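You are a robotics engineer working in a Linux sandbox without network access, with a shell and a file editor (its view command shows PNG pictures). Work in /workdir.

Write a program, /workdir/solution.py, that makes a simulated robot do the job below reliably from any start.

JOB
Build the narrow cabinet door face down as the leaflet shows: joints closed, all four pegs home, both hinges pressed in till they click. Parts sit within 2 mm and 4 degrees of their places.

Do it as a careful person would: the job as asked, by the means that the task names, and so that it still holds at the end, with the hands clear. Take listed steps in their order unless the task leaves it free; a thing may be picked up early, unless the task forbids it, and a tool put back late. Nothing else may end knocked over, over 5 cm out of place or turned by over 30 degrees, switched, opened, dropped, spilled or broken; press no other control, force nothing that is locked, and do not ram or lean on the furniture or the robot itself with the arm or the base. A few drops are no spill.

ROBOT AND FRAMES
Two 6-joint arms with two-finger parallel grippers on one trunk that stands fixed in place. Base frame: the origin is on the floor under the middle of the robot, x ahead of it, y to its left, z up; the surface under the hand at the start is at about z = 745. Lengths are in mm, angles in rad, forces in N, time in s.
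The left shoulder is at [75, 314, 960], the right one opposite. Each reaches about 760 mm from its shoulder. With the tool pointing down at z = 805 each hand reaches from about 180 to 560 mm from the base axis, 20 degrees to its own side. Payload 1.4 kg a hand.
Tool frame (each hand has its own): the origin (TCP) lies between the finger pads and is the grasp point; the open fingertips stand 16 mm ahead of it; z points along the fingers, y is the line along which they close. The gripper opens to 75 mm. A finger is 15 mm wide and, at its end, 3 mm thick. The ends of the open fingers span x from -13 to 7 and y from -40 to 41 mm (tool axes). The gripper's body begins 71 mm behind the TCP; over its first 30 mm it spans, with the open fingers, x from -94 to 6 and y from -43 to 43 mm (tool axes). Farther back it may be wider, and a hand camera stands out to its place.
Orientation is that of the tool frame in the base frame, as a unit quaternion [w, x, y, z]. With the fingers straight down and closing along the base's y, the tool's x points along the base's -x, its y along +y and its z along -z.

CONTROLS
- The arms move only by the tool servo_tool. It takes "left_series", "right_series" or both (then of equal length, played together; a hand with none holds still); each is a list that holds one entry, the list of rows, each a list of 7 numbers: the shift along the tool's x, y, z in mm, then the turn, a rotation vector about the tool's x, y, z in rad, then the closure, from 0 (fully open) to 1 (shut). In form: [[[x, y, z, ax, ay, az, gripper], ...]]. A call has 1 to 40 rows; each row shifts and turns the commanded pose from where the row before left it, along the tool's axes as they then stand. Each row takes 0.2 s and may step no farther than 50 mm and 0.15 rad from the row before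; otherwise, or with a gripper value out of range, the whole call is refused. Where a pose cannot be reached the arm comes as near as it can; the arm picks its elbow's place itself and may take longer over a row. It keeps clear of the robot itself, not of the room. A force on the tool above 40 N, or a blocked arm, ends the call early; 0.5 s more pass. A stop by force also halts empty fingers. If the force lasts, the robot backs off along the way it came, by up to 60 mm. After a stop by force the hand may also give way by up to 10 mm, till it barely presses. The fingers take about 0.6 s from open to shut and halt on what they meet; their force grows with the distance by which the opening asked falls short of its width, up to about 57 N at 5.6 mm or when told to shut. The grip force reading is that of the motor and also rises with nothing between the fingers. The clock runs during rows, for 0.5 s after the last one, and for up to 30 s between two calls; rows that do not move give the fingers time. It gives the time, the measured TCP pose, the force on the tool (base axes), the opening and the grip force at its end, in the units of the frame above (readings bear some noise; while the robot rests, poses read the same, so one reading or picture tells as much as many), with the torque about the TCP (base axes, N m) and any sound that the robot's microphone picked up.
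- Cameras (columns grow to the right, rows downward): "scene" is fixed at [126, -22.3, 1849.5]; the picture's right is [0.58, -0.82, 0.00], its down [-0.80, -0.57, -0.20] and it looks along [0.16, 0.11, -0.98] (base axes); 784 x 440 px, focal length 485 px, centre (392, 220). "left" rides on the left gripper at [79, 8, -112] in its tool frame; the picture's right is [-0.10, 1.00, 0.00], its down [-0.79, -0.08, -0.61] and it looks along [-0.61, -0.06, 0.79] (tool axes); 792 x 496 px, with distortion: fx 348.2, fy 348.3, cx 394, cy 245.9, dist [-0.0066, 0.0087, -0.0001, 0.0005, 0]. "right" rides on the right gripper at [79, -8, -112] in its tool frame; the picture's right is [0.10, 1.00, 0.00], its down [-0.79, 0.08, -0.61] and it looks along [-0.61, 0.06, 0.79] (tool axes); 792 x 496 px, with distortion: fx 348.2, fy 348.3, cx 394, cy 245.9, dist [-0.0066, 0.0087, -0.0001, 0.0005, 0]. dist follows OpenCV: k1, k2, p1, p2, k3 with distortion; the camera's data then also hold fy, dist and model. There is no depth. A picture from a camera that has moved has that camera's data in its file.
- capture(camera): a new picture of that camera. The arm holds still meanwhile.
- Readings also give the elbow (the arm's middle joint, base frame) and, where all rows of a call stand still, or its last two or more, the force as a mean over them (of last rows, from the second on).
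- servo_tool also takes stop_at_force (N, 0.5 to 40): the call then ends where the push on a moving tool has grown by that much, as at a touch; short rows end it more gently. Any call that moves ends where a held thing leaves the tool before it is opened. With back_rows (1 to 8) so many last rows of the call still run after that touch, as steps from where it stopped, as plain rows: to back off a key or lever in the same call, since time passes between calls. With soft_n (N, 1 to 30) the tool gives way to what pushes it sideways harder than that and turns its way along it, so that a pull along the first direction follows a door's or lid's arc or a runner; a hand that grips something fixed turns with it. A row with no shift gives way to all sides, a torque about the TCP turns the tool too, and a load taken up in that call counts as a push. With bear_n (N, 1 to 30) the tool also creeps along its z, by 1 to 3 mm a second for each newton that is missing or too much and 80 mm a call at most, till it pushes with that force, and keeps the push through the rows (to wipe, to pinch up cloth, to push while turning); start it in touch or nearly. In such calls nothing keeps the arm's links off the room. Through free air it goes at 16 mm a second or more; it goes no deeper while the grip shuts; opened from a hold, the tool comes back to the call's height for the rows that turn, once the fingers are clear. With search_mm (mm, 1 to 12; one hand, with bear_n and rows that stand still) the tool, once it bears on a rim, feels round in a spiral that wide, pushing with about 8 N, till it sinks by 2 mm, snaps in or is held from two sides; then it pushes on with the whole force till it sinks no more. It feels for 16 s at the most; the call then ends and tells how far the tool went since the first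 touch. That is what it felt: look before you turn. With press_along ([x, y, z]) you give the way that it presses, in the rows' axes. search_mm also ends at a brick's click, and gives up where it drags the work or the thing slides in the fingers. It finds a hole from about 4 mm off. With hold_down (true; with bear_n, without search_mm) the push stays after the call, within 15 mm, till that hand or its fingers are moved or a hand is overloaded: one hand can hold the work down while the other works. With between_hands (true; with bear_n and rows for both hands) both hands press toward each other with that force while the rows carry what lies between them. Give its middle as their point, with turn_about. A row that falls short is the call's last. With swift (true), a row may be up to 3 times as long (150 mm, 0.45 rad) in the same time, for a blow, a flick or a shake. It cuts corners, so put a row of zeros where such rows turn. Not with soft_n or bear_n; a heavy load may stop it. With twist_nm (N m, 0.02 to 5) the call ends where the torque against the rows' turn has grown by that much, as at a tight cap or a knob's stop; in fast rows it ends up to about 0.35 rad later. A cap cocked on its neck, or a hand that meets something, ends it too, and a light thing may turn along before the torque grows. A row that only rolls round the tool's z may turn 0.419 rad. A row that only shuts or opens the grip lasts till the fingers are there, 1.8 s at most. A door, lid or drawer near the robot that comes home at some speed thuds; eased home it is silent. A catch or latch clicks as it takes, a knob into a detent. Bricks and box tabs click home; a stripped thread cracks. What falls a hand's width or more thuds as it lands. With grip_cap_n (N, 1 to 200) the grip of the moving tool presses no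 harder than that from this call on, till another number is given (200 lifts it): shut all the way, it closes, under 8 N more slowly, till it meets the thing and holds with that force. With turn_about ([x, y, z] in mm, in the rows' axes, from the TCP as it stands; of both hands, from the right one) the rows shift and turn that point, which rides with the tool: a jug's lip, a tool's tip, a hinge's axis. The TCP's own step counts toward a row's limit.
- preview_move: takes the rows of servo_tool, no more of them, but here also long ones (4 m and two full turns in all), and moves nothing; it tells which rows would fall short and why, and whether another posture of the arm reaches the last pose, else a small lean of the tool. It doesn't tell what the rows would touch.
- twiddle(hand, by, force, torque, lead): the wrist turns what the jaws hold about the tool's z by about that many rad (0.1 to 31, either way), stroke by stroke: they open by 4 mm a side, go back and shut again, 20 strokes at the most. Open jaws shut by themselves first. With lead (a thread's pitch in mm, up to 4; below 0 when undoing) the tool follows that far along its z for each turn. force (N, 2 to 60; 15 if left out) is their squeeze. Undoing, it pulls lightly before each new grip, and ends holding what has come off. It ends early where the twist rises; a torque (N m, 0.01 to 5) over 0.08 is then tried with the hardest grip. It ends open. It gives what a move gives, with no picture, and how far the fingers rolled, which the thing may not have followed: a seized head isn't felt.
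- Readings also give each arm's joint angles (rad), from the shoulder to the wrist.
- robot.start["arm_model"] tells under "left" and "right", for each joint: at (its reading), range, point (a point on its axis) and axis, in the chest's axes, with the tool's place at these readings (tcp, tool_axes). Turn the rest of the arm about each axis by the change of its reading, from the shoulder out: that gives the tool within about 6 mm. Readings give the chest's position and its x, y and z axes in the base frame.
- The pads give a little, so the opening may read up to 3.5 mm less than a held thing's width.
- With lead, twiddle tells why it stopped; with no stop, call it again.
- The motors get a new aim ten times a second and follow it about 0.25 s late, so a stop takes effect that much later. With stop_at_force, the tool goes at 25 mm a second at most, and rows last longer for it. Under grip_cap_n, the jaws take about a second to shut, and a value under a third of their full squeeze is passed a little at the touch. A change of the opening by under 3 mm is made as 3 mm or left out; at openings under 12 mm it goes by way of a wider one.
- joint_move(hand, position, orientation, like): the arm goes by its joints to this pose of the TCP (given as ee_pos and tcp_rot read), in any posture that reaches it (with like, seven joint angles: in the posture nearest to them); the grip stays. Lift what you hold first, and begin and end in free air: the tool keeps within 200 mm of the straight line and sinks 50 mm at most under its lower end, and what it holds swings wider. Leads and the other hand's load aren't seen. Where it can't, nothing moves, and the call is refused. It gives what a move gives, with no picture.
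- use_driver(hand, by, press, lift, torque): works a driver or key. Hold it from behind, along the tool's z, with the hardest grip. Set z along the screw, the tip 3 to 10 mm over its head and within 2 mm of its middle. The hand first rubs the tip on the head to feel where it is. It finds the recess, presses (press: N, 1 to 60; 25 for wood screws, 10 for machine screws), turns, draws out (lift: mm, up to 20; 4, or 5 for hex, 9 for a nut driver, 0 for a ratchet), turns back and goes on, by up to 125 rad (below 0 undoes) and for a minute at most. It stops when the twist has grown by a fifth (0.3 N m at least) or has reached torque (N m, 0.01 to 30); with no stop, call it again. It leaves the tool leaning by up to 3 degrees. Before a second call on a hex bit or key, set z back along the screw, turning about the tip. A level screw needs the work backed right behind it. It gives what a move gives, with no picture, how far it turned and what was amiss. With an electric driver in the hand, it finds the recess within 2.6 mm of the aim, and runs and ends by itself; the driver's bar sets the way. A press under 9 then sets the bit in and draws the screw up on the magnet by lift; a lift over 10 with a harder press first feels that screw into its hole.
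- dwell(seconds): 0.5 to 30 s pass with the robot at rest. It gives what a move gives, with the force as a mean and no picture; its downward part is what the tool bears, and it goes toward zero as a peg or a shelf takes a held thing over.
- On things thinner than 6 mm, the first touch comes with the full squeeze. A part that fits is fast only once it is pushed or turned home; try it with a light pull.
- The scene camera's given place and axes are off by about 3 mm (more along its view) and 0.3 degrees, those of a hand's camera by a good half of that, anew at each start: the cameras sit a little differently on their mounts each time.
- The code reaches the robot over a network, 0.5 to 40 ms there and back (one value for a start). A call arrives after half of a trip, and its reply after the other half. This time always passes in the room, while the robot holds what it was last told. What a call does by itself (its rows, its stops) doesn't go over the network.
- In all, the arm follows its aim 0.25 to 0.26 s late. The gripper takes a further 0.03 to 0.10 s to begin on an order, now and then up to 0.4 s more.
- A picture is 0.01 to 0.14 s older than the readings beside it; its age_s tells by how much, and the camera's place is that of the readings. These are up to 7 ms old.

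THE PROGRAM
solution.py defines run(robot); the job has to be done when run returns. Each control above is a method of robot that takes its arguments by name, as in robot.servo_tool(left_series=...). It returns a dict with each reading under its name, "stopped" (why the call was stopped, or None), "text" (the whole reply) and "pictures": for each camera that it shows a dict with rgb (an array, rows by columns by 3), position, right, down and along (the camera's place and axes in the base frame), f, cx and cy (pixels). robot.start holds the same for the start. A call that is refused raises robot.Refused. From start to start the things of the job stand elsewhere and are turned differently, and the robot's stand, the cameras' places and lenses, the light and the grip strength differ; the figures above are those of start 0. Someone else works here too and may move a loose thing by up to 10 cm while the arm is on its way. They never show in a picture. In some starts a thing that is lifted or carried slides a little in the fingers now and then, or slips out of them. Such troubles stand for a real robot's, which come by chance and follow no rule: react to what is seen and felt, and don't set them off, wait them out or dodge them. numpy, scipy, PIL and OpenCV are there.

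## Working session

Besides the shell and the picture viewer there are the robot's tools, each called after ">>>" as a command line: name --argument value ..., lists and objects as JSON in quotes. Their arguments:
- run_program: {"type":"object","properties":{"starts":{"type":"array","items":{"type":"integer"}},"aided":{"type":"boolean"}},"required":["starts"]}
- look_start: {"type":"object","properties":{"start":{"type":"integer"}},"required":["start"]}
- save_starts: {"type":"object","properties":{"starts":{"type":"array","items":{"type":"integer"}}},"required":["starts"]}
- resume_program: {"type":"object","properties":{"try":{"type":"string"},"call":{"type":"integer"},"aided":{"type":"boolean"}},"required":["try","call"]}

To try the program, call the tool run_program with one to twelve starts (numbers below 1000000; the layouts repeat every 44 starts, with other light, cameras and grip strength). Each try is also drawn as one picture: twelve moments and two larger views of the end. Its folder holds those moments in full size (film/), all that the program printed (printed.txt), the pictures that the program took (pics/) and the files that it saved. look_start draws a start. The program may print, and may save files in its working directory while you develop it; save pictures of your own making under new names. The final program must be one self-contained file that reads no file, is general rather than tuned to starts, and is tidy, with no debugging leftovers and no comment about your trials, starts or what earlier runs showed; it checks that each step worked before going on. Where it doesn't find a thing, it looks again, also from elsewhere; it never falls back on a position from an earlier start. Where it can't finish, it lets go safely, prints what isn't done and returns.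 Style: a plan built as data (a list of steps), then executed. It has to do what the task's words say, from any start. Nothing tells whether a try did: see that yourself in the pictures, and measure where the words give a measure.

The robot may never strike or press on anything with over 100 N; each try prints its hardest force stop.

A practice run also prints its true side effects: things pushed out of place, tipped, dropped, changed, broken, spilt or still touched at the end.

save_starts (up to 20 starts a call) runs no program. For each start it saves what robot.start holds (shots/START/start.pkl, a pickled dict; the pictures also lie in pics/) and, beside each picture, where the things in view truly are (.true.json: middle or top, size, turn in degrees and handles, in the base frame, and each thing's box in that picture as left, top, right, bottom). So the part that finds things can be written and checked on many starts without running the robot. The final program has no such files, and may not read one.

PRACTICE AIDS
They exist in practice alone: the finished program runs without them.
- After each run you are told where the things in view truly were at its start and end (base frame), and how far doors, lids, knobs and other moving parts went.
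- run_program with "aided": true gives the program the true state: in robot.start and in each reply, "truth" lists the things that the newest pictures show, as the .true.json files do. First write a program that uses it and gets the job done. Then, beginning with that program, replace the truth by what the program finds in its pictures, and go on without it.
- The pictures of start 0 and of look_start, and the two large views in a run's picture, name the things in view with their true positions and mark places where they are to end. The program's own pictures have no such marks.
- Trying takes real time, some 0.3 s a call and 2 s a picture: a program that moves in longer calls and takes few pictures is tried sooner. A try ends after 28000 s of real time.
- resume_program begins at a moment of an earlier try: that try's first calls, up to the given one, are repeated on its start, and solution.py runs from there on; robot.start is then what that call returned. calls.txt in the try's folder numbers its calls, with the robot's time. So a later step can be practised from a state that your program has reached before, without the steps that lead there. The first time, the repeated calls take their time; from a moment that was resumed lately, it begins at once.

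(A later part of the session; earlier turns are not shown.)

```bash
cd /workdir; cat src/p3_vision.py src/p4_chart.py
```

```text
from p2_shapes import *
# ---------------------------------------------------------------- pictures


def camera_pose(picture):
    U, _, V = np.linalg.svd(np.c_[picture['right'], picture['down'], picture['along']])
    return pose(U @ V, picture['position'])


class View:
    """A hand camera's picture, with the places of the camera and of the hand that hides a part of it."""

    def __init__(self, picture, opening):
        self.focal = np.array([picture['f'], picture.get('fy', picture['f'])])
        self.centre = np.array([picture['cx'], picture['cy']])
        self.distortion = np.array(picture.get('dist', np.zeros(5)), float)
        self.colour = cv2.GaussianBlur(picture['rgb'].astype(np.float32), (0, 0), 0.8)
        self.grey = self.colour @ np.float32([0.3, 0.3, 0.4])
        self.tint = self.colour @ np.float32([1, 0, -1]) - self.grey * (self.colour.mean((0, 1)) @ np.float32([0.5, 0, -0.5]) / self.grey.mean())
        self.slopes = slopes(self.grey, 1.5)
        self.hand = hand_body(opening).solids[:3]
        self.camera = self.tool = np.eye(4)

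    @property
    def eye(self):
        return self.camera[:3, 3]

    def project(self, points):
        C = apply(inv(self.camera), points)
        x, y = C[..., 0] / np.maximum(C[..., 2], 1), C[..., 1] / np.maximum(C[..., 2], 1)
        k1, k2, p1, p2, k3 = self.distortion
        r = np.minimum(x * x + y * y, 2.5)
        g = 1 + r * (k1 + r * (k2 + r * k3))
        bent = [x * g + 2 * p1 * x * y + p2 * (r + 2 * x * x), y * g + p1 * (r + 2 * y * y) + 2 * p2 * x * y]
        return np.stack(bent, -1) * self.focal + self.centre

    def rays(self, pixels):
        K = np.array([[self.focal[0], 0, self.centre[0]], [0, self.focal[1], self.centre[1]], [0, 0, 1]])
        flat = cv2.undistortPoints(np.array(pixels, float).reshape(-1, 1, 2), K, self.distortion)[:, 0]
        return unit(np.c_[flat, np.ones(len(flat))] @ self.camera[:3, :3].T)

    def shows(self, points, others=(), grow=1.5):
        """Which points lie in the picture, behind neither the hand nor the other (place, solids)."""
        pixels = self.project(points)
        ok = ((pixels > 4) & (pixels < np.array(self.grey.shape[::-1]) - 5)).all(1)
        ok &= (points - self.eye) @ self.camera[:3, 2] > 15
        for T, solids in [(self.tool, self.hand), *others]:
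            local = inv(T)
            for s in solids:
                ok[ok] = ~s.hides(apply(local, self.eye), apply(local, points[ok]), grow - (solids is self.hand))
        return ok

    def sample(self, pixels, image=None):
        pixels = np.float32(pixels)
        return cv2.remap(self.grey if image is None else image, pixels[..., 0], pixels[..., 1], cv2.INTER_LINEAR,
                         borderMode=cv2.BORDER_REPLICATE)


def slopes(grey, blur, soft=3.0):
    """The gradient of a picture, with strong edges cut down to length one."""
    grey = cv2.GaussianBlur(grey, (0, 0), blur)
    G = np.stack([cv2.Sobel(grey, cv2.CV_32F, 1, 0), cv2.Sobel(grey, cv2.CV_32F, 0, 1)], -1) / 8
    return G / (np.linalg.norm(G, axis=2, keepdims=True) + soft)


def contour(view, shape, T, others=()):
    """The shape's edge points in view: indices, pixels, normals, whether these point to the light, and their share of all."""
    index, light = shape.seen_from(apply(inv(T), view.eye))
    points = apply(T, shape.edge[index])
    ok = view.shows(points, others)
    index, light, points = index[ok], light[ok], points[ok]
    pixels = view.project(points)
    along = view.project(points + 0.2 * shape.tangent[index] @ T[:3, :3].T) - pixels
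    normals = unit(along[:, ::-1] * (1, -1))
    side = ((view.project(points + 0.2 * light @ T[:3, :3].T) - pixels) * normals).sum(1)
    signed = (abs(side) > 1e-4) & (shape.bright | (shape.kind[index] == Shape.HOLE))
    return index, pixels, normals * np.where(side < 0, -1, 1)[:, None], signed, ok.sum() / max(1, len(ok))


def nearest_edges(view, pixels, normals, signed, reach):
    """For each point, how far along its normal the picture has an edge, and how clear that is."""
    steps = np.arange(-reach - 1.5, reach + 1.6, 0.5)
    line = pixels[:, None] + steps[None, :, None] * normals[:, None]
    profile, tint = view.sample(line), view.sample(line, view.tint)
    scale = np.sqrt((profile[:, 4:] + profile[:, :-4]) / 200 + 0.15)
    rise, change = (profile[:, 4:] - profile[:, :-4]) / scale, (tint[:, 4:] - tint[:, :-4]) / scale
    rise, steps = np.where(signed[:, None], np.maximum(rise, -0.25 * rise), np.hypot(rise, change)), steps[2:-2]
    middle = rise[:, 1:-1]
    peaks = (middle >= rise[:, :-2]) & (middle > rise[:, 2:])
    merit = np.where(peaks, middle / (middle + 25) * np.exp(-0.5 * (steps[1:-1] / (0.8 * reach)) ** 2), 0)
    k, rows = merit.argmax(1) + 1, np.arange(len(pixels))
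    a, b, c = rise[rows, k - 1], rise[rows, k], rise[rows, k + 1]
    offset = steps[k] + 0.25 * np.clip((a - c) / np.minimum(a - 2 * b + c, -1e-6), -2, 2)
    return offset, np.where(merit.max(1) > 0, np.clip((b - 4) / 16, 0, 1), 0)


class Fit:
    """A shape's place in a picture; info and pull are the curvature and the slope of the edges' evidence there."""

    def __init__(self, T, score=0.0, count=0, shown=0.0, info=np.zeros((6, 6)), pull=np.zeros(6)):
        self.T, self.score, self.count, self.shown, self.info, self.pull = T, score, count, shown, info, pull


def refine(view, shape, T, prior, spread, others=(), reaches=(7, 5, 3, 2, 2)):
    """Draws the shape from T onto the picture's edges, held to prior by the covariance spread."""
    held = np.zeros((7, 7))
    held[:6, :6], held[6, 6] = np.linalg.inv(spread), 16.0
    bloom = 0.0
    for reach in reaches:
        index, pixels, normals, signed, shown = contour(view, shape, T, others)
        if len(index) < 12:
            return Fit(T)
        offset, strength = nearest_edges(view, pixels, normals, signed, reach)
        found = pixels + offset[:, None] * normals
        for _ in range(3):
            points = apply(T, shape.edge[index])
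            pixels = view.project(points)
            moves = np.stack([((view.project(points + 0.1 * axis) - pixels) * normals).sum(1) * 10 for axis in np.eye(3)], 1)
            J = np.c_[moves, np.cross(points - T[:3, 3], moves), -1.0 * signed]
            miss = ((found - pixels) * normals).sum(1) + bloom * signed
            weight = 0.4 * strength / (1 + (miss / (0.22 * reach)) ** 2) ** 2
            H = J.T @ (J * weight[:, None])
            step = np.linalg.solve(H + held, J.T @ (weight * miss) - held @ np.r_[gap(prior, T), bloom])
            T, bloom = nudge(T, step), bloom + step[6]
    score = (strength * np.exp(-0.5 * ((miss - J @ step) / 0.9) ** 2)).mean()
    info = H[:6, :6] - np.outer(H[:6, 6], H[6, :6]) / (H[6, 6] + held[6, 6])
    return Fit(T, score, len(index), shown, info, held[:6, :6] @ gap(prior, T))


def slide(view, shape, T, reach, others=(), keep=2, share=0.0):
    """The best matches, as (merit, place), of the shape shifted across the picture by up to reach pixels."""
    index, pixels, normals, signed, shown = contour(view, shape, T, others)
    if len(index) < 12 or shown < share:
        return []
    some = np.unique(np.linspace(0, len(index) - 1, 140).astype(int))
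    u, v = np.round(pixels[some]).astype(int).T[:, :, None, None]
    shifts = np.arange(-reach, reach + 1, 2)
    height, width = view.grey.shape
    G = view.slopes[np.clip(v + shifts[:, None], 0, height - 1), np.clip(u + shifts, 0, width - 1)]
    n = np.float32(normals[some])[:, None, None]
    match = G[..., 0] * n[..., 0] + G[..., 1] * n[..., 1]
    merit = (np.where(signed[some, None, None], np.maximum(match, 0), match) ** 2).mean(0)
    rows, columns = np.nonzero(merit >= cv2.dilate(merit, np.ones((5, 5))))
    middle = apply(T, shape.edge[index].mean(0))
    pixel, matches = view.project(middle), []
    for k in np.argsort(-merit[rows, columns])[:keep]:
        a, b = view.rays([pixel, pixel + (shifts[columns[k]], shifts[rows[k]])])
        matches.append((merit[rows[k], columns[k]], pose(T[:3, :3], T[:3, 3] + (b - a) * np.linalg.norm(middle - view.eye))))
    return matches


def locate(view, shape, guesses, spread, reach, others=(), keep=3):
    """The best fit of the shape near any of the guessed places."""
    matches = [(merit, T, guess) for guess in guesses for merit, T in slide(view, shape, guess, reach, others, min(keep, 3))]
    fits = [refine(view, shape, T, guess, spread, others) for _, T, guess in sorted(matches, key=lambda m: -m[0])[:keep]]
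    return max(fits, key=lambda fit: fit.score, default=Fit(guesses[0]))


def sight_mount(start, hand):
    """The camera in the tool frame, corrected by where it sees its own fingers."""
    opening = start[hand + '_opening']
    view = View(start['pictures'][hand], opening)
    view.camera, view.hand = inv(forward(hand, read_joints(start, hand))) @ camera_pose(start['pictures'][hand]), []
    fingers = Outline([(FINGER_OUTLINE + (0, opening / 2, 0)) * (1, s, 1) for s in (1, -1)])
    spread = variances(2.5, 2.5, 2.5, 0.003, 0.003, 0.003)
    fit = locate(view, fingers, [at(-0.55 * d, 0, 0.83 * d) for d in range(-6, 7, 2)], spread, 16, (), 7)
    fit = refine(view, fingers, fit.T, np.eye(4), spread, (), (3, 2))
    return inv(fit.T) @ view.camera if fit.score > 0.5 else view.camera


def variances(*sigmas):
    return np.diag(np.square(np.array(sigmas, float)))
from p3_vision import *
# ---------------------------------------------------------------- where the arms and the things truly are

OFFSETS, WANDER, PLAY, FLEX, SAG, BASE, FLANGE = (slice(6 * k, 6 * k + 6) for k in range(7))
ARM_SIGMA = np.r_[0.02, 0.04, 0.04, 0.05, 0.04, 0.04,
                  0.0007, 0.001, 0.001, 0.0015, 0.0015, 0.0015,
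                  [0.003] * 6,
                  0.04, 0.01, 0.02, 0.015, 0.03, 0.03,
                  0.01, 0.02, 0.02, 0.02, 0.01, 0.005,
                  5, 5, 7, 0.015, 0.015, 0.003,
                  2.5, 2.5, 2.5, 0.015, 0.015, 0.02]
AT_EASE = np.zeros((2, 6))
FIT_NOISE = variances(0.12, 0.12, 0.2, 0.002, 0.002, 0.001)


class Chart:
    """A Kalman filter over the errors of both arms and the places of the things that their cameras see."""

    def __init__(self, start):
        self.mount = {hand: sight_mount(start, hand) for hand in SIDE}
        self.errors = {hand: np.zeros(len(ARM_SIGMA)) for hand in SIDE}
        for errors in self.errors.values():
            errors[PLAY], errors[FLEX] = (-0.003, -0.001, -0.001, -0.001, -0.002, -0.001), (-0.14, -0.026, -0.06, -0.04, -0.11, -0.04)
        self.slots = {hand: np.arange(len(ARM_SIGMA)) + k * len(ARM_SIGMA) for k, hand in enumerate(SIDE)}
        self.P = np.diag(np.tile(ARM_SIGMA, 2) ** 2)
        self.things = []

    def ends(self, hand):
        """The corrections at the arm's foot and at its tool."""
        x, shoulder = self.errors[hand], at(60, 300 * SIDE[hand], 960)
        return nudge(shoulder, x[BASE]) @ inv(shoulder), nudge(np.eye(4), x[FLANGE])

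    def frames(self, hand, q, effort=AT_EASE):
        """The true tool and joints, and the joints' loads, at the readings q; effort is each joint's last way and its strain."""
        x, L = self.errors[hand], links(hand, q)
        out = [np.hypot(*(F[:2, 3] - L[0][:2, 3])) for F in L]
        load = np.r_[q[0] - 0.4, (out[4] - 350) / 300, (out[4] - out[2] - 200) / 300, (out[6] - out[3]) / 300, q[4], q[5] - 0.4]
        true = q + x[OFFSETS] + x[WANDER] + x[PLAY] * effort[0] + x[FLEX] * effort[1] + x[SAG] * load
        foot, flange = self.ends(hand)
        return foot @ forward(hand, true) @ flange, true, load

    def tool(self, hand, q, effort=AT_EASE):
        return self.frames(hand, q, effort)[0]

    def rough_joints(self, hand, T):
        """The readings, but for the sag, at which the tool truly is at T, which may be a stack of poses."""
        foot, flange = self.ends(hand)
        return inverse(hand, inv(foot) @ T @ inv(flange)) - self.errors[hand][OFFSETS] - self.errors[hand][WANDER]

    def joints(self, hand, T):
        """The joint readings at which the tool truly is at T, or None."""
        q = rough = self.rough_joints(hand, T)
        if np.isnan(q).any():
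            return None
        for _ in range(2):
            q = rough - self.errors[hand][SAG] * self.frames(hand, q)[2]
        return q

    def sensitivity(self, hand, q, effort, point):
        """How a point that rides with the camera moves with each error of the arm."""
        tool, true, load = self.frames(hand, q, effort)
        J = jacobian(hand, true, (point - tool[:3, 3]) @ forward(hand, true)[:3, :3])

        def rigid(origin, R):
            return np.hstack([np.vstack([R, np.zeros((3, 3))]), levers([origin] * 3, R.T, point)])

        return np.hstack([J, J, J * effort[0], J * effort[1], J * load, rigid(links(hand, q)[0], np.eye(3)),
                          rigid(tool, tool[:3, :3])])

    def travelled(self, hand, distance):
        """The part of the error that belongs to a posture fades as the arm leaves it."""
        kept, index = np.exp(-distance / 0.8 - min(0.12, 20 * distance)), self.slots[hand][WANDER]
        self.errors[hand][WANDER] *= kept
        self.P[index] *= kept
        self.P[:, index] *= kept
        self.P[index, index] += (1 - kept ** 2) * ARM_SIGMA[WANDER] ** 2

    def doubt(self, hand):
        index = self.slots[hand][WANDER]
        self.P[index, index] += (2 * ARM_SIGMA[WANDER]) ** 2

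    def put(self, thing, T, spread):
        """Forgets what was known of the thing's place."""
        if thing not in self.things:
            self.things.append(thing)
            self.slots[thing] = len(self.P) + np.arange(6)
            self.P = np.pad(self.P, (0, 6))
        index = self.slots[thing]
        thing.T = T
        self.P[index] = self.P[:, index] = 0
        self.P[np.ix_(index, index)] = spread

    def tie(self, thing, other, spread, offset=np.eye(4)):
        """Puts the thing at an offset from the other one, as uncertain as that and by spread more."""
        self.put(thing, other.T @ offset, spread)
        copy = np.eye(len(self.P))
        copy[np.ix_(self.slots[thing], self.slots[other])] = carried(other.T, thing.T)
        self.P = copy @ self.P @ copy.T

    def loosen(self, thing, spread):
        self.P[np.ix_(self.slots[thing], self.slots[thing])] += spread

    def jolt(self, things, spread):
        """Allows for the things having moved as one, about the first of them."""
        G = np.zeros((len(self.P), 6))
        for thing in things:
            G[self.slots[thing]] = carried(things[0].T, thing.T)
        self.P += G @ spread @ G.T

    def relation(self, view, thing):
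        J = np.zeros((6, len(self.P)))
        J[:, self.slots[view.arm]] = -self.sensitivity(view.arm, view.q, view.effort, thing.T[:3, 3])
        J[:, self.slots[thing]] = np.eye(6)
        return J

    def spread(self, view, thing):
        """The covariance of the thing's place as seen from this view's camera."""
        J = self.relation(view, thing)
        return J @ self.P @ J.T + FIT_NOISE

    def aim(self, view):
        view.tool = self.tool(view.arm, view.q, view.effort)
        view.camera = view.tool @ self.mount[view.arm]

    def surprise(self, view, thing, fit):
        """How many standard deviations the fit lies from what was expected."""
        S = self.spread(view, thing)
        shift = S @ np.linalg.solve(fit.info @ S + np.eye(6), fit.info @ gap(thing.T, fit.T) + fit.pull)
        return np.sqrt(shift @ np.linalg.solve(S, shift))

    def update(self, view, thing, fit):
        seen, done = inv(view.camera) @ fit.T, np.zeros(len(self.P))
        for _ in range(3):
            J = self.relation(view, thing)
            gain = self.P @ J.T @ np.linalg.inv(fit.info @ (J @ self.P @ J.T + FIT_NOISE) + np.eye(6))
            step = gain @ (fit.info @ (gap(thing.T, view.camera @ seen) + J @ done) + fit.pull) - done
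            done += step
            for hand in SIDE:
                self.errors[hand] += step[self.slots[hand]]
            for other in self.things:
                other.T = nudge(other.T, step[self.slots[other]])
            self.aim(view)
        self.P -= gain @ fit.info @ J @ self.P
        self.P = (self.P + self.P.T) / 2
```

```bash
cd /workdir; cat src/p5_arm.py
```

```text
from p4_chart import *
# ---------------------------------------------------------------- driving one arm

FRICTION = np.array([0.008, 0.027, 0.016, 0.015, 0.012, 0.015])
SCATTER = np.array([0.0015, 0.003, 0.004, 0.002, 0.0013, 0.002])
SUBSETS = [np.array(bits, bool) for bits in itertools.product((0, 1), repeat=6)]


class Arm:
    """Moves a soft arm by its joints' aims, which are set ahead of the goal by the friction and by the force wanted."""

    def __init__(self, robot, hand, chart):
        self.robot, self.hand, self.chart = robot, hand, chart
        self.reply = robot.start
        self.q = read_joints(self.reply, hand)
        self.aim, self.strain = self.q.copy(), np.zeros(6)
        self.friction, self.bias = FRICTION.copy(), np.zeros(6)
        self.closure, self.load, self.hold = 0.0, None, np.eye(4)
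        self.in_step, self.heard = True, ''

    @property
    def effort(self):
        """Which way each joint was last driven against its friction, and how far it is strained beyond that."""
        lead = self.aim - self.q - self.bias
        way = np.clip((lead - self.strain) / self.friction, -1, 1)
        return np.array([way, lead - self.friction * way])

    @property
    def give(self):
        """How far the true joints lie from their readings by play and flex."""
        errors = self.chart.errors[self.hand]
        return (np.array([errors[PLAY], errors[FLEX]]) * self.effort).sum(0)

    @property
    def tool(self):
        return self.chart.tool(self.hand, self.q, self.effort)

    @property
    def opening(self):
        return self.reply[self.hand + '_opening']

    @property
    def force(self):
        """What the tool presses with."""
        return -np.array(self.reply.get(self.hand + '_mean force', self.reply[self.hand + '_ft_force']))

    def joints(self, T, margin=0.06):
        """The joints for the true tool pose T, or None where that leaves too little room to press and correct."""
        q = self.chart.joints(self.hand, T)
        if q is None or q[2] < 0.5 or (q < JOINT_LOW + margin).any() or (q > JOINT_HIGH - margin).any():
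            return None
        return q

    def take_in(self, reply):
        q = read_joints(reply, self.hand)
        self.chart.travelled(self.hand, np.linalg.norm(q - self.q))
        self.reply, self.q = reply, q
        self.heard += str(reply.get('sound', ''))
        if self.load:
            self.load.T = self.tool @ self.hold

    def send(self, aims, rest=2, pace=35.0, **options):
        """Plays the aims as rows; returns whether all of them ran."""
        rows, here = [], forward(self.hand, self.aim)
        for aim in aims:
            start, aim = self.aim, np.clip(aim, JOINT_LOW + 0.005, JOINT_HIGH - 0.005)
            move = gap(here, forward(self.hand, aim))
            count = int(max(np.linalg.norm(move[:3]) / pace, np.linalg.norm(move[3:]) / 0.11, abs(aim - start).max() / 0.15)) + 1
            for k in range(1, count + 1):
                there = forward(self.hand, start + (aim - start) * k / count)
                step = inv(here) @ there
                rows.append([*map(float, step[:3, 3]), *map(float, rotvec(step)), self.closure])
                here = there
            self.aim = aim
        rows += [[0.0] * 6 + [self.closure]] * rest
        for first in range(0, len(rows), 40):
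            self.take_in(self.robot.servo_tool(**{self.hand + '_series': [rows[first:first + 40]]}, **options))
            if self.reply['stopped']:
                self.aim, self.strain, self.in_step = self.q.copy(), np.zeros(6), False
                return False
        return True

    def resync(self):
        """Makes the commanded pose known again; the hand has to be in free air."""
        T = forward(self.hand, self.q)
        x, y, z, w = Rotation.from_matrix(T[:3, :3]).as_quat()
        aim = self.q.copy()
        try:
            self.take_in(self.robot.joint_move(hand=self.hand, position=T[:3, 3].tolist(), orientation=[w, x, y, z],
                                               like=self.reply[self.hand + '_joint angles']))
        except self.robot.Refused:
            return
        self.aim, self.strain, self.bias, self.in_step = aim, np.zeros(6), np.zeros(6), True

    def grip(self, opening, rest=4):
        self.closure = float(np.clip(1 - opening / 75, 0, 1))
        self.send([], rest)

    def strain_for(self, force, point):
        """How far the aims have to lead for the tool to press with force at a point of the tool frame."""
        return self.rates(point)[:3].T @ np.array(force, float) / 1000 / STIFFNESS

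    def follow(self, path, force=(0, 0, 0), point=(0, 0, 0), free=True, rest=2, pace=35.0):
        """Runs along a list of joint positions, pressing with force; in free air it learns the friction."""
        play, spring = self.chart.errors[self.hand][PLAY], 1 - self.chart.errors[self.hand][FLEX]
        before, last, way = self.q.copy(), self.q + self.give, np.zeros(6)
        aim, old, aims = self.aim - spring * self.strain, self.strain, []
        self.strain = self.strain_for(force, point) + (self.strain_for(UP * self.load.weight, self.hold[:3, 3]) if self.load else 0)
        for k, q in enumerate(path):
            moves = abs(q - last) > 0.0012
            way, last = np.where(moves, np.sign(q - last), way), np.where(moves, q, last)
            aim = np.where(moves, q + (self.friction - play) * way + self.bias, aim)
            aims.append(aim + spring * (old + (self.strain - old) * min(1, (k + 1) / min(len(path), 4))))
        if not self.send(aims, rest, pace):
            raise Setback('the %s arm was stopped: %s' % (self.hand, self.reply['stopped']))
        if free:
            miss = np.clip(self.aim - self.strain - self.q - self.bias - self.friction * way, -0.012, 0.012) * (way != 0)
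            miss = np.where((abs(self.q - before) > 0.002) | (miss * way > 0), miss, 0)
            self.bias += 0.45 * miss
            self.friction = np.clip(self.friction + 0.12 * miss * way, 0.5 * FRICTION, 2 * FRICTION)

    def line(self, T, start=None, step=8.0):
        """The joint positions along the straight way to the true tool pose T."""
        start = self.tool if start is None else start
        move = gap(start, T)
        count = int(max(np.linalg.norm(move[:3]) / step, np.linalg.norm(move[3:]) / (0.005 * step))) + 1
        path = [self.joints(nudge(start, move * k / count), 0.01) for k in range(1, count + 1)]
        if any(q is None for q in path):
            raise Setback('the %s arm cannot reach that far' % self.hand)
        return path

    def straight(self, T, step=8.0, **how):
        self.follow(self.line(T, step=step), **how)

    def press(self, force, point):
        """Bears down with force from where the tool stands."""
        self.follow([self.q + self.give] * 4, -UP * force, point, free=False, rest=3)

    def ease(self, way, back=0.6):
        """Stops pressing along way."""
        self.straight(at(*-back * way) @ self.tool, free=False, pace=12.0)

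    def miss(self, T, point=(0, 0, 0)):
        tool = self.tool
        return np.r_[apply(T, point) - apply(tool, point), rotvec(T[:3, :3] @ tool[:3, :3].T)]

    def rates(self, point):
        """How a point of the tool moves with each joint."""
        return jacobian(self.hand, self.q + self.chart.errors[self.hand][OFFSETS], point)

    def fall(self, point):
        """How a point of the tool moves for each mm that the shoulder alone lowers it."""
        return self.rates(point)[:3, 1] / -self.rates(point)[2, 1]

    def stoop(self, drop, point):
        """Lowers a point of the tool gently by the shoulder alone, so that it stays on a known arc."""
        floor = apply(self.tool, point)[2] - drop
        for extra in (0, 2, 5):
            left = apply(self.tool, point)[2] - floor
            if left > 0.8:
                self.follow([self.q + self.give + np.eye(6)[1] * (left + extra) / -self.rates(point)[2, 1]], free=False, pace=4.0)

    def astray(self, T, tolerance, point, way=UP):
        """The miss in tolerances, and the weights that give it; the first two are taken across way."""
        weights = np.eye(6)
        weights[:2, 2] = -way[:2] / way[2]
        weights /= np.array(tolerance, float)[:, None]
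        return weights @ self.miss(T, point), weights

    def settle(self, T, tolerance, point=(0, 0, 0), way=UP, tries=7, **how):
        """Corrects until a point of the tool is within tolerance of its place, by as few and as fine joints as will do."""
        for _ in range(tries):
            miss, weights = self.astray(T, tolerance, point, way)
            if abs(miss).max() <= 1:
                return True
            J = weights @ self.rates(point)
            options = []
            for used in SUBSETS[1:]:
                A = J[:, used]
                step = np.zeros(6)
                step[used] = np.linalg.solve(A.T @ A + 100 * np.eye(used.sum()), A.T @ miss)
                options.append((np.sum((miss - J @ step) ** 2) + 0.3 * np.sum((A * SCATTER[used]) ** 2), step))
            step = min(options, key=lambda option: option[0])[1]
            self.follow([self.q + self.give + step], point=point, pace=6.0, **how)
        return abs(self.astray(T, tolerance, point, way)[0]).max() <= 1
```

```bash
cd /workdir; cat src/p6_shop.py src/p7_parts.py
```

```text
from p5_arm import *
# ---------------------------------------------------------------- the things on the bench, and looking at them

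FLAT = variances(15, 15, 0.1, 0.001, 0.001, 0.15)
LOOSE = variances(15, 15, 4, 0.08, 0.08, 0.15)
STIRRED = variances(2, 2, 0, 0, 0, 0.015)
NUDGED = variances(5, 5, 0, 0, 0, 0.04)
CREEP = variances(0.1, 0.05, 0.1, 0.001, 0.003, 0.001)
SLIP = variances(4, 0.3, 4, 0.01, 0.15, 0.01)
OVER_THE_SHOULDER = np.array([-0.45, 0.0, 1.0])
SEARCH = [(x, y, (-0.3, 0.4 * lean, 1)) for lean in (0, 1, -1) for x, y in
          ((-200, 300), (-40, 350), (90, 330), (-200, 100), (-60, 150), (-200, -100), (-60, -120), (-200, -300), (-50, -300))]
SIGHT_LINE = unit(np.array([-0.36, 0.0, 0.93]))


class Thing:
    """A part: its shape, the ways it can rest, the ways it can be gripped, and what is known of it."""

    def __init__(self, name, shape, least, weight=0.0, rests=(), turns=1, grips=()):
        self.name, self.shape, self.least, self.weight = name, shape, least, weight
        self.rests, self.turns, self.grips = rests, turns, grips
        self.T, self.known, self.missed, self.joined, self.groove = None, False, False, False, 0.0
        self.slack = None


class Place:
    """A pose in a thing's frame, which follows whatever is learnt of that thing."""

    def __init__(self, base, offset):
        self.base, self.offset = base, offset

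    @property
    def T(self):
        return self.base.T @ self.offset

    def moved(self, x=0.0, y=0.0, z=0.0):
        return Place(self.base, at(x, y, z) @ self.offset)


class Shop:
    """Both arms and all things: finds the things and moves the arms between them."""

    def __init__(self, robot, things):
        self.robot, self.things = robot, things
        self.chart = Chart(robot.start)
        self.arms = [Arm(robot, hand, self.chart) for hand in ('right', 'left')]
        self.bench = Thing('bench', BENCH, 0.3)
        self.bench.T = at(440, 50, BOARD_Z)
        self.parked = set()

    # ---- room to move

    def resting(self, *but):
        held = [arm.load for arm in self.arms]
        return [thing for thing in self.things if thing.known and thing not in held and thing not in but]

    def obstacles(self, *but):
        fixed = [(self.bench.T, body) for body in (BENCH, LEAFLET, TABLE, BESIDE_BOARD)] + [(np.eye(4), SHELF)]
        return fixed + [(thing.T, thing.shape) for thing in self.resting(*but)]

    def clutter(self, *but):
        """The obstacles that stand up from the board and the table."""
        return [(T, FITTINGS if body is BENCH else body) for T, body in self.obstacles(*but) if body is not TABLE]

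    @staticmethod
    def room(body, T, obstacles, enough=30.0):
        for place, other in obstacles:
            enough = clearance(body, T, other, place, enough) if enough > 0 else enough
        return enough

    def headroom(self, arm, q, obstacles, enough):
        tool = self.chart.tool(arm.hand, q)
        room = self.room(hand_body(arm.opening), tool, obstacles, enough)
        return self.room(arm.load.shape, tool @ arm.hold, obstacles, room) if arm.load else room

    def sweep(self, arm, start, end):
        """Joint positions from start to end, with the tool's height changing evenly."""
        A, B = self.chart.tool(arm.hand, start), self.chart.tool(arm.hand, end)
        count = int(max(np.linalg.norm(B[:3, 3] - A[:3, 3]) / 22, abs(end - start).max() / 0.08)) + 1
        path = []
        for t in np.arange(1, count + 1) / count:
            q = start + (end - start) * t
            T = self.chart.tool(arm.hand, q)
            level = arm.joints(raised(T, A[2, 3] + t * (B[2, 3] - A[2, 3]) - T[2, 3]), 0.01)
            path.append(q if level is None or abs(level - q).max() > 0.5 else level)
        return path

    def waypoints(self, arm, goal):
        """Joint positions over and behind both ends of a move and in between, with the ends first."""
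        A, B = arm.tool, self.chart.tool(arm.hand, goal)
        middle = self.chart.tool(arm.hand, (arm.q + goal) / 2)
        tools = [at(x=-back, z=up) @ T for T in (A, B) for back in (0, 50, 110) for up in (0, 25, 60, 110, 170) if back or up]
        tools += [raised(T, max(A[2, 3], B[2, 3]) - T[2, 3]) for T in (A, B)]
        tools += [pose(middle[:3, :3], (x, middle[1, 3], BOARD_Z + z)) for x in (290, 350, 420) for z in (50, 80, 130, 200)]
        return [arm.q, goal] + [q for q in (arm.joints(T, 0.03) for T in tools) if q is not None]

    def route_costs(self, arm, nodes):
        """Short ways are cheap; an empty hand keeps high over whatever may have been moved, a full one keeps low."""
        tips = np.array([apply(self.chart.tool(arm.hand, q), FINGERTIP) for q in nodes])
        across = np.linalg.norm(tips[:, None, :2] - tips[:, :2], axis=2) + 60 * abs(np.array(nodes)[:, None] - nodes).max(2)
        height = tips[:, 2] - BOARD_Z
        dislike = np.maximum(height - 60, 0) / 40 if arm.load else np.maximum(95 - height, 0) / 12
        return 25 + abs(height[:, None] - height) + across * (1 + np.maximum(dislike[:, None], dislike))

    def travel(self, arm, goal):
        for other in self.arms:
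            if other is not arm:
                self.park(other)
        self.parked.discard(arm.hand)
        self.cross(arm, goal)

    def cross(self, arm, goal, margin=14.0):
        """Moves the arm to the joints goal by the lowest way that keeps clear of everything."""
        obstacles = self.obstacles() + [(other.tool, hand_body(75)) for other in self.arms if other is not arm]
        ends = [(forward(arm.hand, q)[:3, 3], self.headroom(arm, q, obstacles, margin)) for q in (arm.q, goal)]

        def clear(q):
            here = forward(arm.hand, q)[:3, 3]
            needed = min([margin] + [room - 1.5 + 0.2 * np.linalg.norm(here - end) for end, room in ends])
            return self.headroom(arm, q, obstacles, margin) >= needed - 1e-6

        nodes = self.waypoints(arm, goal)
        costs, legs = self.route_costs(arm, nodes), {}
        for k in range(2, len(nodes)):
            if not clear(nodes[k]):
                costs[k] = costs[:, k] = np.inf
        while True:
            length, before = dijkstra(costs, indices=0, return_predecessors=True)
            if np.isinf(length[1]):
                raise Setback('no clear way for the %s arm' % arm.hand)
            way = [1]
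            while way[0]:
                way.insert(0, before[way[0]])
            for a, b in zip(way, way[1:]):
                if (a, b) not in legs:
                    legs[a, b] = self.sweep(arm, nodes[a], nodes[b])
                    if not all(clear(q) for q in legs[a, b]):
                        costs[a, b] = np.inf
                        break
            else:
                return arm.follow([q for a, b in zip(way, way[1:]) for q in legs[a, b] + [nodes[b]]])

    def park(self, arm):
        if arm.hand not in self.parked:
            self.cross(arm, inverse(arm.hand, pose(DOWN, (255, 335 * SIDE[arm.hand], 1000))))
            arm.resync()
            self.parked.add(arm.hand)

    # ---- looking

    def picture(self, arm):
        view = View(self.robot.capture(camera=arm.hand)['pictures'][arm.hand], arm.opening)
        view.arm, view.q, view.effort, view.seen = arm.hand, arm.q, arm.effort, {}
        view.load = [(arm.load, arm.hold)] if arm.load else []
        self.chart.aim(view)
        return view

    def screens(self, view, thing):
        """What may hide the thing in this view."""
        screens = [(other.T, other.shape.solids) for other in self.resting(thing) if self.in_the_way(view, other, thing)]
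        screens += [(view.tool @ T, load.shape.solids) for load, T in view.load if load is not thing]
        screens += [(np.eye(4), SHELF.solids)]
        fixed = LEAFLET.solids + FITTINGS.solids * (thing is not self.bench)
        return screens + [(self.bench.T, fixed)] * self.bench.known

    @staticmethod
    def in_the_way(view, other, thing):
        if thing.T is None or not thing.known:
            return True
        (a, ra), (b, rb) = [(apply(t.T, t.shape.middle) - view.eye, t.shape.radius) for t in (other, thing)]
        return np.linalg.norm(unit(a) - unit(b)) < 1.5 * (ra / np.linalg.norm(a) + rb / np.linalg.norm(b)) + 0.05

    @staticmethod
    def match(view, thing, spread, screens, distance):
        """The thing's best fit within the spread around where it is expected."""
        blur = 350 * np.sqrt(np.trace(spread[:3, :3])) / distance
        if blur < 2.5 or thing.shape is BENCH:
            return refine(view, thing.shape, thing.T, thing.T, spread, screens)
        turn = 1.5 * np.sqrt(spread[5, 5])
        guesses = [nudge(thing.T, np.r_[np.zeros(5), a]) for a in ((0, -turn, turn) if turn * thing.shape.radius > 3 else (0,))]
        fit = locate(view, thing.shape, guesses, spread, int(min(3 * blur + 4, 100)), screens, 3)
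        return refine(view, thing.shape, fit.T, thing.T, spread, screens, (3, 2))

    def measure(self, view, thing, wanted=True):
        """Fits a thing near where it is expected and, if it is there, learns from it."""
        spread = self.chart.spread(view, thing)
        screens = self.screens(view, thing)
        index, _, _, _, shown = contour(view, thing.shape, thing.T, screens)
        if len(index) < 25 or not wanted and len(index) < 60 and shown < 0.5:
            return False
        distance = np.linalg.norm(apply(thing.T, thing.shape.edge[index]) - view.eye, axis=1).mean()
        fit = self.match(view, thing, spread, screens, distance)
        if fit.score < thing.least + 0.1 and thing is not self.bench and (wanted or shown > 0.4):
            wider = self.match(view, thing, spread + NUDGED, screens, distance)
            if wider.score > max(thing.least + 0.1, fit.score + 0.15):
                fit = wider
                self.chart.loosen(thing, NUDGED)
        if fit.score >= thing.least + 0.1 and self.chart.surprise(view, thing, fit) > 5:
            self.chart.doubt(view.arm)
            self.chart.loosen(thing, STIRRED * (thing is not self.bench))
        if fit.score < thing.least or fit.count < 25 or self.chart.surprise(view, thing, fit) > 7:
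            thing.missed |= shown > 0.4 and distance < 400
            return False
        self.chart.update(view, thing, fit)
        view.seen[thing], thing.missed = fit, False
        if thing.shape is RAIL and not thing.joined:
            self.read_groove(view, thing, screens)
        return True

    @staticmethod
    def read_groove(view, rail, screens):
        """A rail's grooved edge has a dark band; turns the rail about if the band is on the other side."""
        side = np.sign(apply(inv(rail.T), view.eye)[1])
        points = apply(rail.T, [[(x, 26 * side, z) for x in range(-20, 21, 2)] for z in (16, 9.5, 3)])
        shown, pixels = view.shows(points.reshape(-1, 3), screens, 3).reshape(3, -1).all(0), view.project(points)
        height = np.linalg.norm(pixels[0, 10] - pixels[2, 10])
        if shown.sum() >= 8 and height >= 9:
            upper, middle, lower = np.log(np.median(view.sample(pixels)[:, shown], 1) + 1)
            rail.groove += side * min(height, 18) / 12 * np.clip((middle - (upper + lower) / 2 + 0.1) / 0.1, -1, 1)
            if rail.groove < 0:
                rail.T, rail.groove = rail.T @ at(yaw=np.pi), -rail.groove

    def measure_load(self, view, arm):
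        """Fits the load in the hand, where it was or where it has slid to."""
        load, T = arm.load, view.tool @ arm.hold
        turn, screens = np.kron(np.eye(2), view.tool[:3, :3]), self.screens(view, load)
        if load.shape is PEG:
            screens += [(thing.T, thing.shape.blots) for thing in self.resting() + [self.bench] if thing.shape is not PEG]
        spread = turn @ (load.slack + CREEP) @ turn.T
        fit = refine(view, load.shape, T, T, spread, screens, (4, 3, 2))
        if fit.score < 0.75:
            wide = turn @ (load.slack + SLIP) @ turn.T
            guesses = [view.tool @ pose(ry(a)) @ arm.hold for a in (0, -0.12, 0.12, -0.25, 0.25)]
            slid = refine(view, load.shape, locate(view, load.shape, guesses, wide, 24, screens, 4).T, T, wide, screens, (3, 2))
            if slid.score > max(fit.score + 0.1, 0.45) and slid.count > 0.7 * fit.count:
                fit, spread = slid, wide
        if fit.score > 0.3:
            arm.hold, load.T, view.seen[load] = inv(view.tool) @ fit.T, fit.T, fit
            load.slack = turn.T @ np.linalg.inv(np.linalg.inv(spread) + 0.3 * fit.info) @ turn
            view.load = [(load, arm.hold)]

    def look(self, arm, *wanted):
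        """Takes a picture and measures the wanted things, and the larger things as landmarks."""
        view = self.picture(arm)
        if arm.load:
            self.measure_load(view, arm)
        marks = [thing for thing in self.resting(*wanted) if thing.shape is not PEG]
        marks.sort(key=lambda thing: -thing.shape.radius)
        for thing in marks[:1] + [self.bench] * self.bench.known + marks[1:] + [thing for thing in wanted if thing.known]:
            self.measure(view, thing, thing in wanted)
        return view

    def vantages(self, arms, point, distance, toward=UP, unlike=()):
        """Free tool poses, best first, from which a hand camera sees point from about the direction toward."""
        options = []
        for arm in arms:
            azimuth = np.arctan2(point[1] - 300 * SIDE[arm.hand], point[0] - 60)
            for yaw, pitch, lean in itertools.product(range(-100, 101, 20), range(-45, 46, 15), (-30, -15, 0, 15, 30)):
                R = rz(azimuth + yaw * DEG) @ ry(pitch * DEG) @ rx(lean * DEG) @ DOWN
                back = -R @ SIGHT_LINE
                cost = np.linalg.norm(back - toward) + abs(yaw) / 500 + abs(lean) / 200 + 0.15 * (arm.hand in self.parked)
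                cost += sum(max(0, 0.6 - np.linalg.norm(R - view.tool[:3, :3]) / 2) for view in unlike)
                options.append((cost, arm, pose(R, point + back * distance - R @ self.chart.mount[arm.hand][:3, 3])))
        obstacles = self.obstacles()
        for _, arm, T in sorted(options, key=lambda option: option[0]):
            eye = apply(T, self.chart.mount[arm.hand][:3, 3])
            if T[0, 3] < 200 or SHELF.solids[0].hides(eye, point[None], 5)[0]:
                continue
            q = arm.joints(T)
            if q is not None and self.headroom(arm, q, obstacles, 25) >= 25:
                yield arm, q

    def look_at(self, point, distance, *wanted, arms=None, **where):
        for arm, q in itertools.islice(self.vantages(arms or self.arms, point, distance, **where), 4):
            try:
                self.travel(arm, q)
            except Setback:
                continue
            return self.look(arm, *wanted)
        raise Setback('no place to look from')

    # ---- finding

    def seeds(self, view, thing):
        """Places on and around the board at which the picture has edges that no known thing accounts for."""
        xs, ys = np.arange(-335, 190, 2.5), np.arange(-440, 520, 2.5)
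        X, Y = np.meshgrid(xs, ys, indexing='ij')
        points = apply(self.bench.T, np.stack([X, Y, 0 * X + 10], -1).reshape(-1, 3))
        pixels = view.project(points).reshape(*X.shape, 2)
        busy = view.sample(pixels, np.linalg.norm(view.slopes, axis=2)) > 0.55
        busy &= (np.linalg.norm(points - view.eye, axis=1) < 480).reshape(X.shape)
        rim = apply(self.bench.T, BOARD.corners[BOARD.corners[:, 2] == 0])
        known = np.zeros(view.grey.shape, np.uint8)
        for a, b in itertools.combinations(rim, 2):
            if np.linalg.norm(a - b) < 900:
                line = np.linspace(a, b, 60)
                cv2.polylines(known, [np.int32(view.project(line[(line - view.eye) @ view.camera[:3, 2] > 30]))], False, 1, 13)
        busy &= view.sample(pixels, known) == 0
        busy[busy] = view.shows(points[busy.ravel()], self.screens(view, thing), 5.0)
        mass = cv2.boxFilter(np.float32(busy), -1, (13, 13), normalize=False)
        seeds = []
        while mass.max() > 10 and len(seeds) < 30:
            i, j = np.unravel_index(mass.argmax(), mass.shape)
            seeds.append(apply(self.bench.T, (xs[i], ys[j], 0)))
            mass[np.hypot(X - xs[i], Y - ys[j]) < 36] = 0
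        return seeds

    def settle_on(self, view, thing, fit, screens):
        """The fit and its spread, taken as resting level on the board wherever the picture allows that."""
        level = pose(rz(yaw_of(fit.T)), (*fit.T[:2, 3], BOARD_Z))
        on_board = BOARD.distance(apply(inv(self.bench.T), apply(level, thing.shape.middle) * (1, 1, 0) + (0, 0, BOARD_Z - 4))[None])[0] < -3
        if on_board and tilt_of(fit.T) < 0.12:
            flat = refine(view, thing.shape, level, level, FLAT + variances(0, 0, 0.6, 0.004, 0.004, 0), screens, (5, 3, 2))
            if flat.score > fit.score - 0.06:
                return pose(rz(yaw_of(flat.T)), (*flat.T[:2, 3], BOARD_Z)), FLAT
        return fit.T, LOOSE

    def candidates(self, view, thing, seeds):
        """Fits of the thing in this view, around each seed and turned every way."""
        screens, shape, matches = self.screens(view, thing), thing.shape, []
        for seed in seeds:
            reach = int(30 * 350 / np.linalg.norm(seed - view.eye))
            near = [(T, solids) for T, solids in screens if self.covers(view, T, solids, seed, shape.radius + 40)]
            found = []
            for rest, yaws in thing.rests:
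                for yaw in yaws:
                    T = at(yaw=yaw) @ rest
                    T[:2, 3] += seed[:2] - apply(T, shape.middle)[:2]
                    found += slide(view, shape, raised(T, BOARD_Z), reach, near, 1, 0.5)
            matches += sorted(found, key=lambda match: -match[0])[:3]
        fits, solid = [], [(T, body) for T, body in self.obstacles(thing) if body is not BESIDE_BOARD]
        for _, T in sorted(matches, key=lambda match: -match[0])[:14]:
            for turn in np.arange(thing.turns) * np.pi:
                guess = T @ at(yaw=turn)
                prior = raised(guess, min(thing.rests, key=lambda r: abs(r[0][2, 2] - T[2, 2]))[0][2, 3] + BOARD_Z - guess[2, 3])
                fit = refine(view, shape, guess, prior, LOOSE, screens, (9, 6, 4, 3, 2, 2))
                if fit.shown > 0.5 and self.room(shape, fit.T, solid, 1) > -5:
                    fits.append(fit)
        return sorted(fits, key=lambda fit: -fit.score)

    @staticmethod
    def covers(view, T, solids, point, radius):
        return any(s.hides(apply(inv(T), view.eye), apply(inv(T), [point]), radius)[0] for s in solids)

    def spot(self, views, thing):
        """Searches the views for a thing whose place is not known."""
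        found = []
        for view in views:
            self.chart.aim(view)
        for seeds, view in sorted([(self.seeds(view, thing), view) for view in views], key=lambda pair: -len(pair[0])):
            found += [(fit.score, view, fit) for fit in self.candidates(view, thing, seeds)[:1]]
            if found and found[-1][0] > thing.least + 0.25:
                break
        score, view, fit = max(found, key=lambda f: f[0], default=(0, None, None))
        if score < thing.least:
            return False
        self.chart.put(thing, *self.settle_on(view, thing, fit, self.screens(view, thing)))
        thing.known, thing.groove = True, 0.0
        thing.known = self.measure(view, thing)
        return thing.known

    def inspect(self, thing, distance=230, toward=OVER_THE_SHOULDER, unlike=()):
        return self.look_at(apply(thing.T, thing.shape.middle), distance + 0.5 * thing.shape.radius, thing, toward=unit(toward), unlike=unlike)

    def find(self, thing):
        """Looks for a thing where it last was, then around there, then all over the bench."""
        views = []
        if thing.known:
            self.chart.loosen(thing, variances(4, 4, 0.1, 0.001, 0.001, 0.04))
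            for toward in (OVER_THE_SHOULDER, (-0.3, 0.5, 1), (-0.3, -0.5, 1)):
                thing.known = True
                views.append(self.inspect(thing, 280, np.array(toward), views))
                if thing in views[-1].seen:
                    return
                thing.known = thing.joined = False
                if self.spot(views[-1:], thing):
                    return
        for x, y, toward in SEARCH:
            if self.spot([self.look_at(apply(self.bench.T, (x, y, 10)), 290, toward=unit(np.array(toward)))], thing):
                return
        raise Setback('the %s is not to be found' % thing.name)
from p6_shop import *
# ---------------------------------------------------------------- the parts and how they are gripped


class Grip:
    """A tool pose in a part's frame, with the part's width between the fingers."""

    def __init__(self, yaw, pitch, centre, depth, width, cost):
        R = rz(yaw) @ ry(pitch) @ DOWN
        self.T = pose(R, np.array(centre) + R @ (depth * FINGER_AXIS - FINGERTIP))
        self.width, self.cost = width, cost


def flat_grips(yaw, width, height, shifts):
    """Grips from above on a part that lies on the board, with the fingertips just over the board."""
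    grips = []
    for flip, pitch, shift in itertools.product((0, np.pi), np.arange(-40, 41, 10) * DEG, shifts):
        depth = (height - 3.0 - 6.5 * abs(np.sin(pitch))) / -(ry(pitch) @ DOWN @ FINGER_AXIS)[2]
        grips.append(Grip(yaw + flip, pitch, rz(yaw) @ (shift, 0, height), depth, width, (pitch / 0.6) ** 2 + (shift / 30) ** 2))
    return grips


def hinge_grips():
    holds = ((58, 11), (58, 5), (66, 4), (50, 5), (42, 6.5), (34, 5))
    grips = [Grip(flip, pitch * DEG, (1, 0, height), depth, 16, (11 - depth) / 10)
             for flip in (0, np.pi) for pitch in range(-150, 151, 10) for height, depth in holds]
    return [grip for grip in grips if clearance(hand_body(20), grip.T, HINGE, np.eye(4)) > 1.5]


def peg_grips():
    return [Grip(yaw * DEG, pitch * DEG, (0, 0, 31), 7 - abs(pitch) / 25, 8, (pitch / 35) ** 2)
            for yaw in range(0, 360, 15) for pitch in range(-60, 61, 10)]


def door_parts():
    def around(span, step):
        return np.arange(0, span, step) * DEG

    level = np.eye(4)
    stile = flat_grips(np.pi / 2, 52, 10, (0, -20, 20, -40, 40))
    hinge, hinge_rests = hinge_grips(), [(level, around(360, 30)), (pose(ry(-105 * DEG), (0, 0, 21)), around(360, 15))]
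    peg, peg_rests = peg_grips(), [(level, [0]), (pose(ry(np.pi / 2), (0, 0, 4)), around(180, 15))]
    parts = [Thing('bored stile', BORED_STILE, 0.55, 1.5, [(level, around(180, 4))], 2, stile),
             Thing('plain stile', PLAIN_STILE, 0.45, 1.6, [(level, around(180, 4))], 2, stile),
             Thing('panel', PANEL, 0.55, 0.6, [(level, around(180, 5))], 1, flat_grips(np.pi / 2, 59, 9, (0, -20, 20)))]
    parts += [Thing('rail', RAIL, 0.5, 0.3, [(level, around(180, 12))], 2, flat_grips(0, 52, 10, (0,))) for _ in range(2)]
    parts += [Thing('hinge', HINGE, 0.4, 0.6, hinge_rests, 1, hinge) for _ in range(2)]
    return parts + [Thing('peg', PEG, 0.4, 0.0, peg_rests, 1, peg) for _ in range(4)]
```

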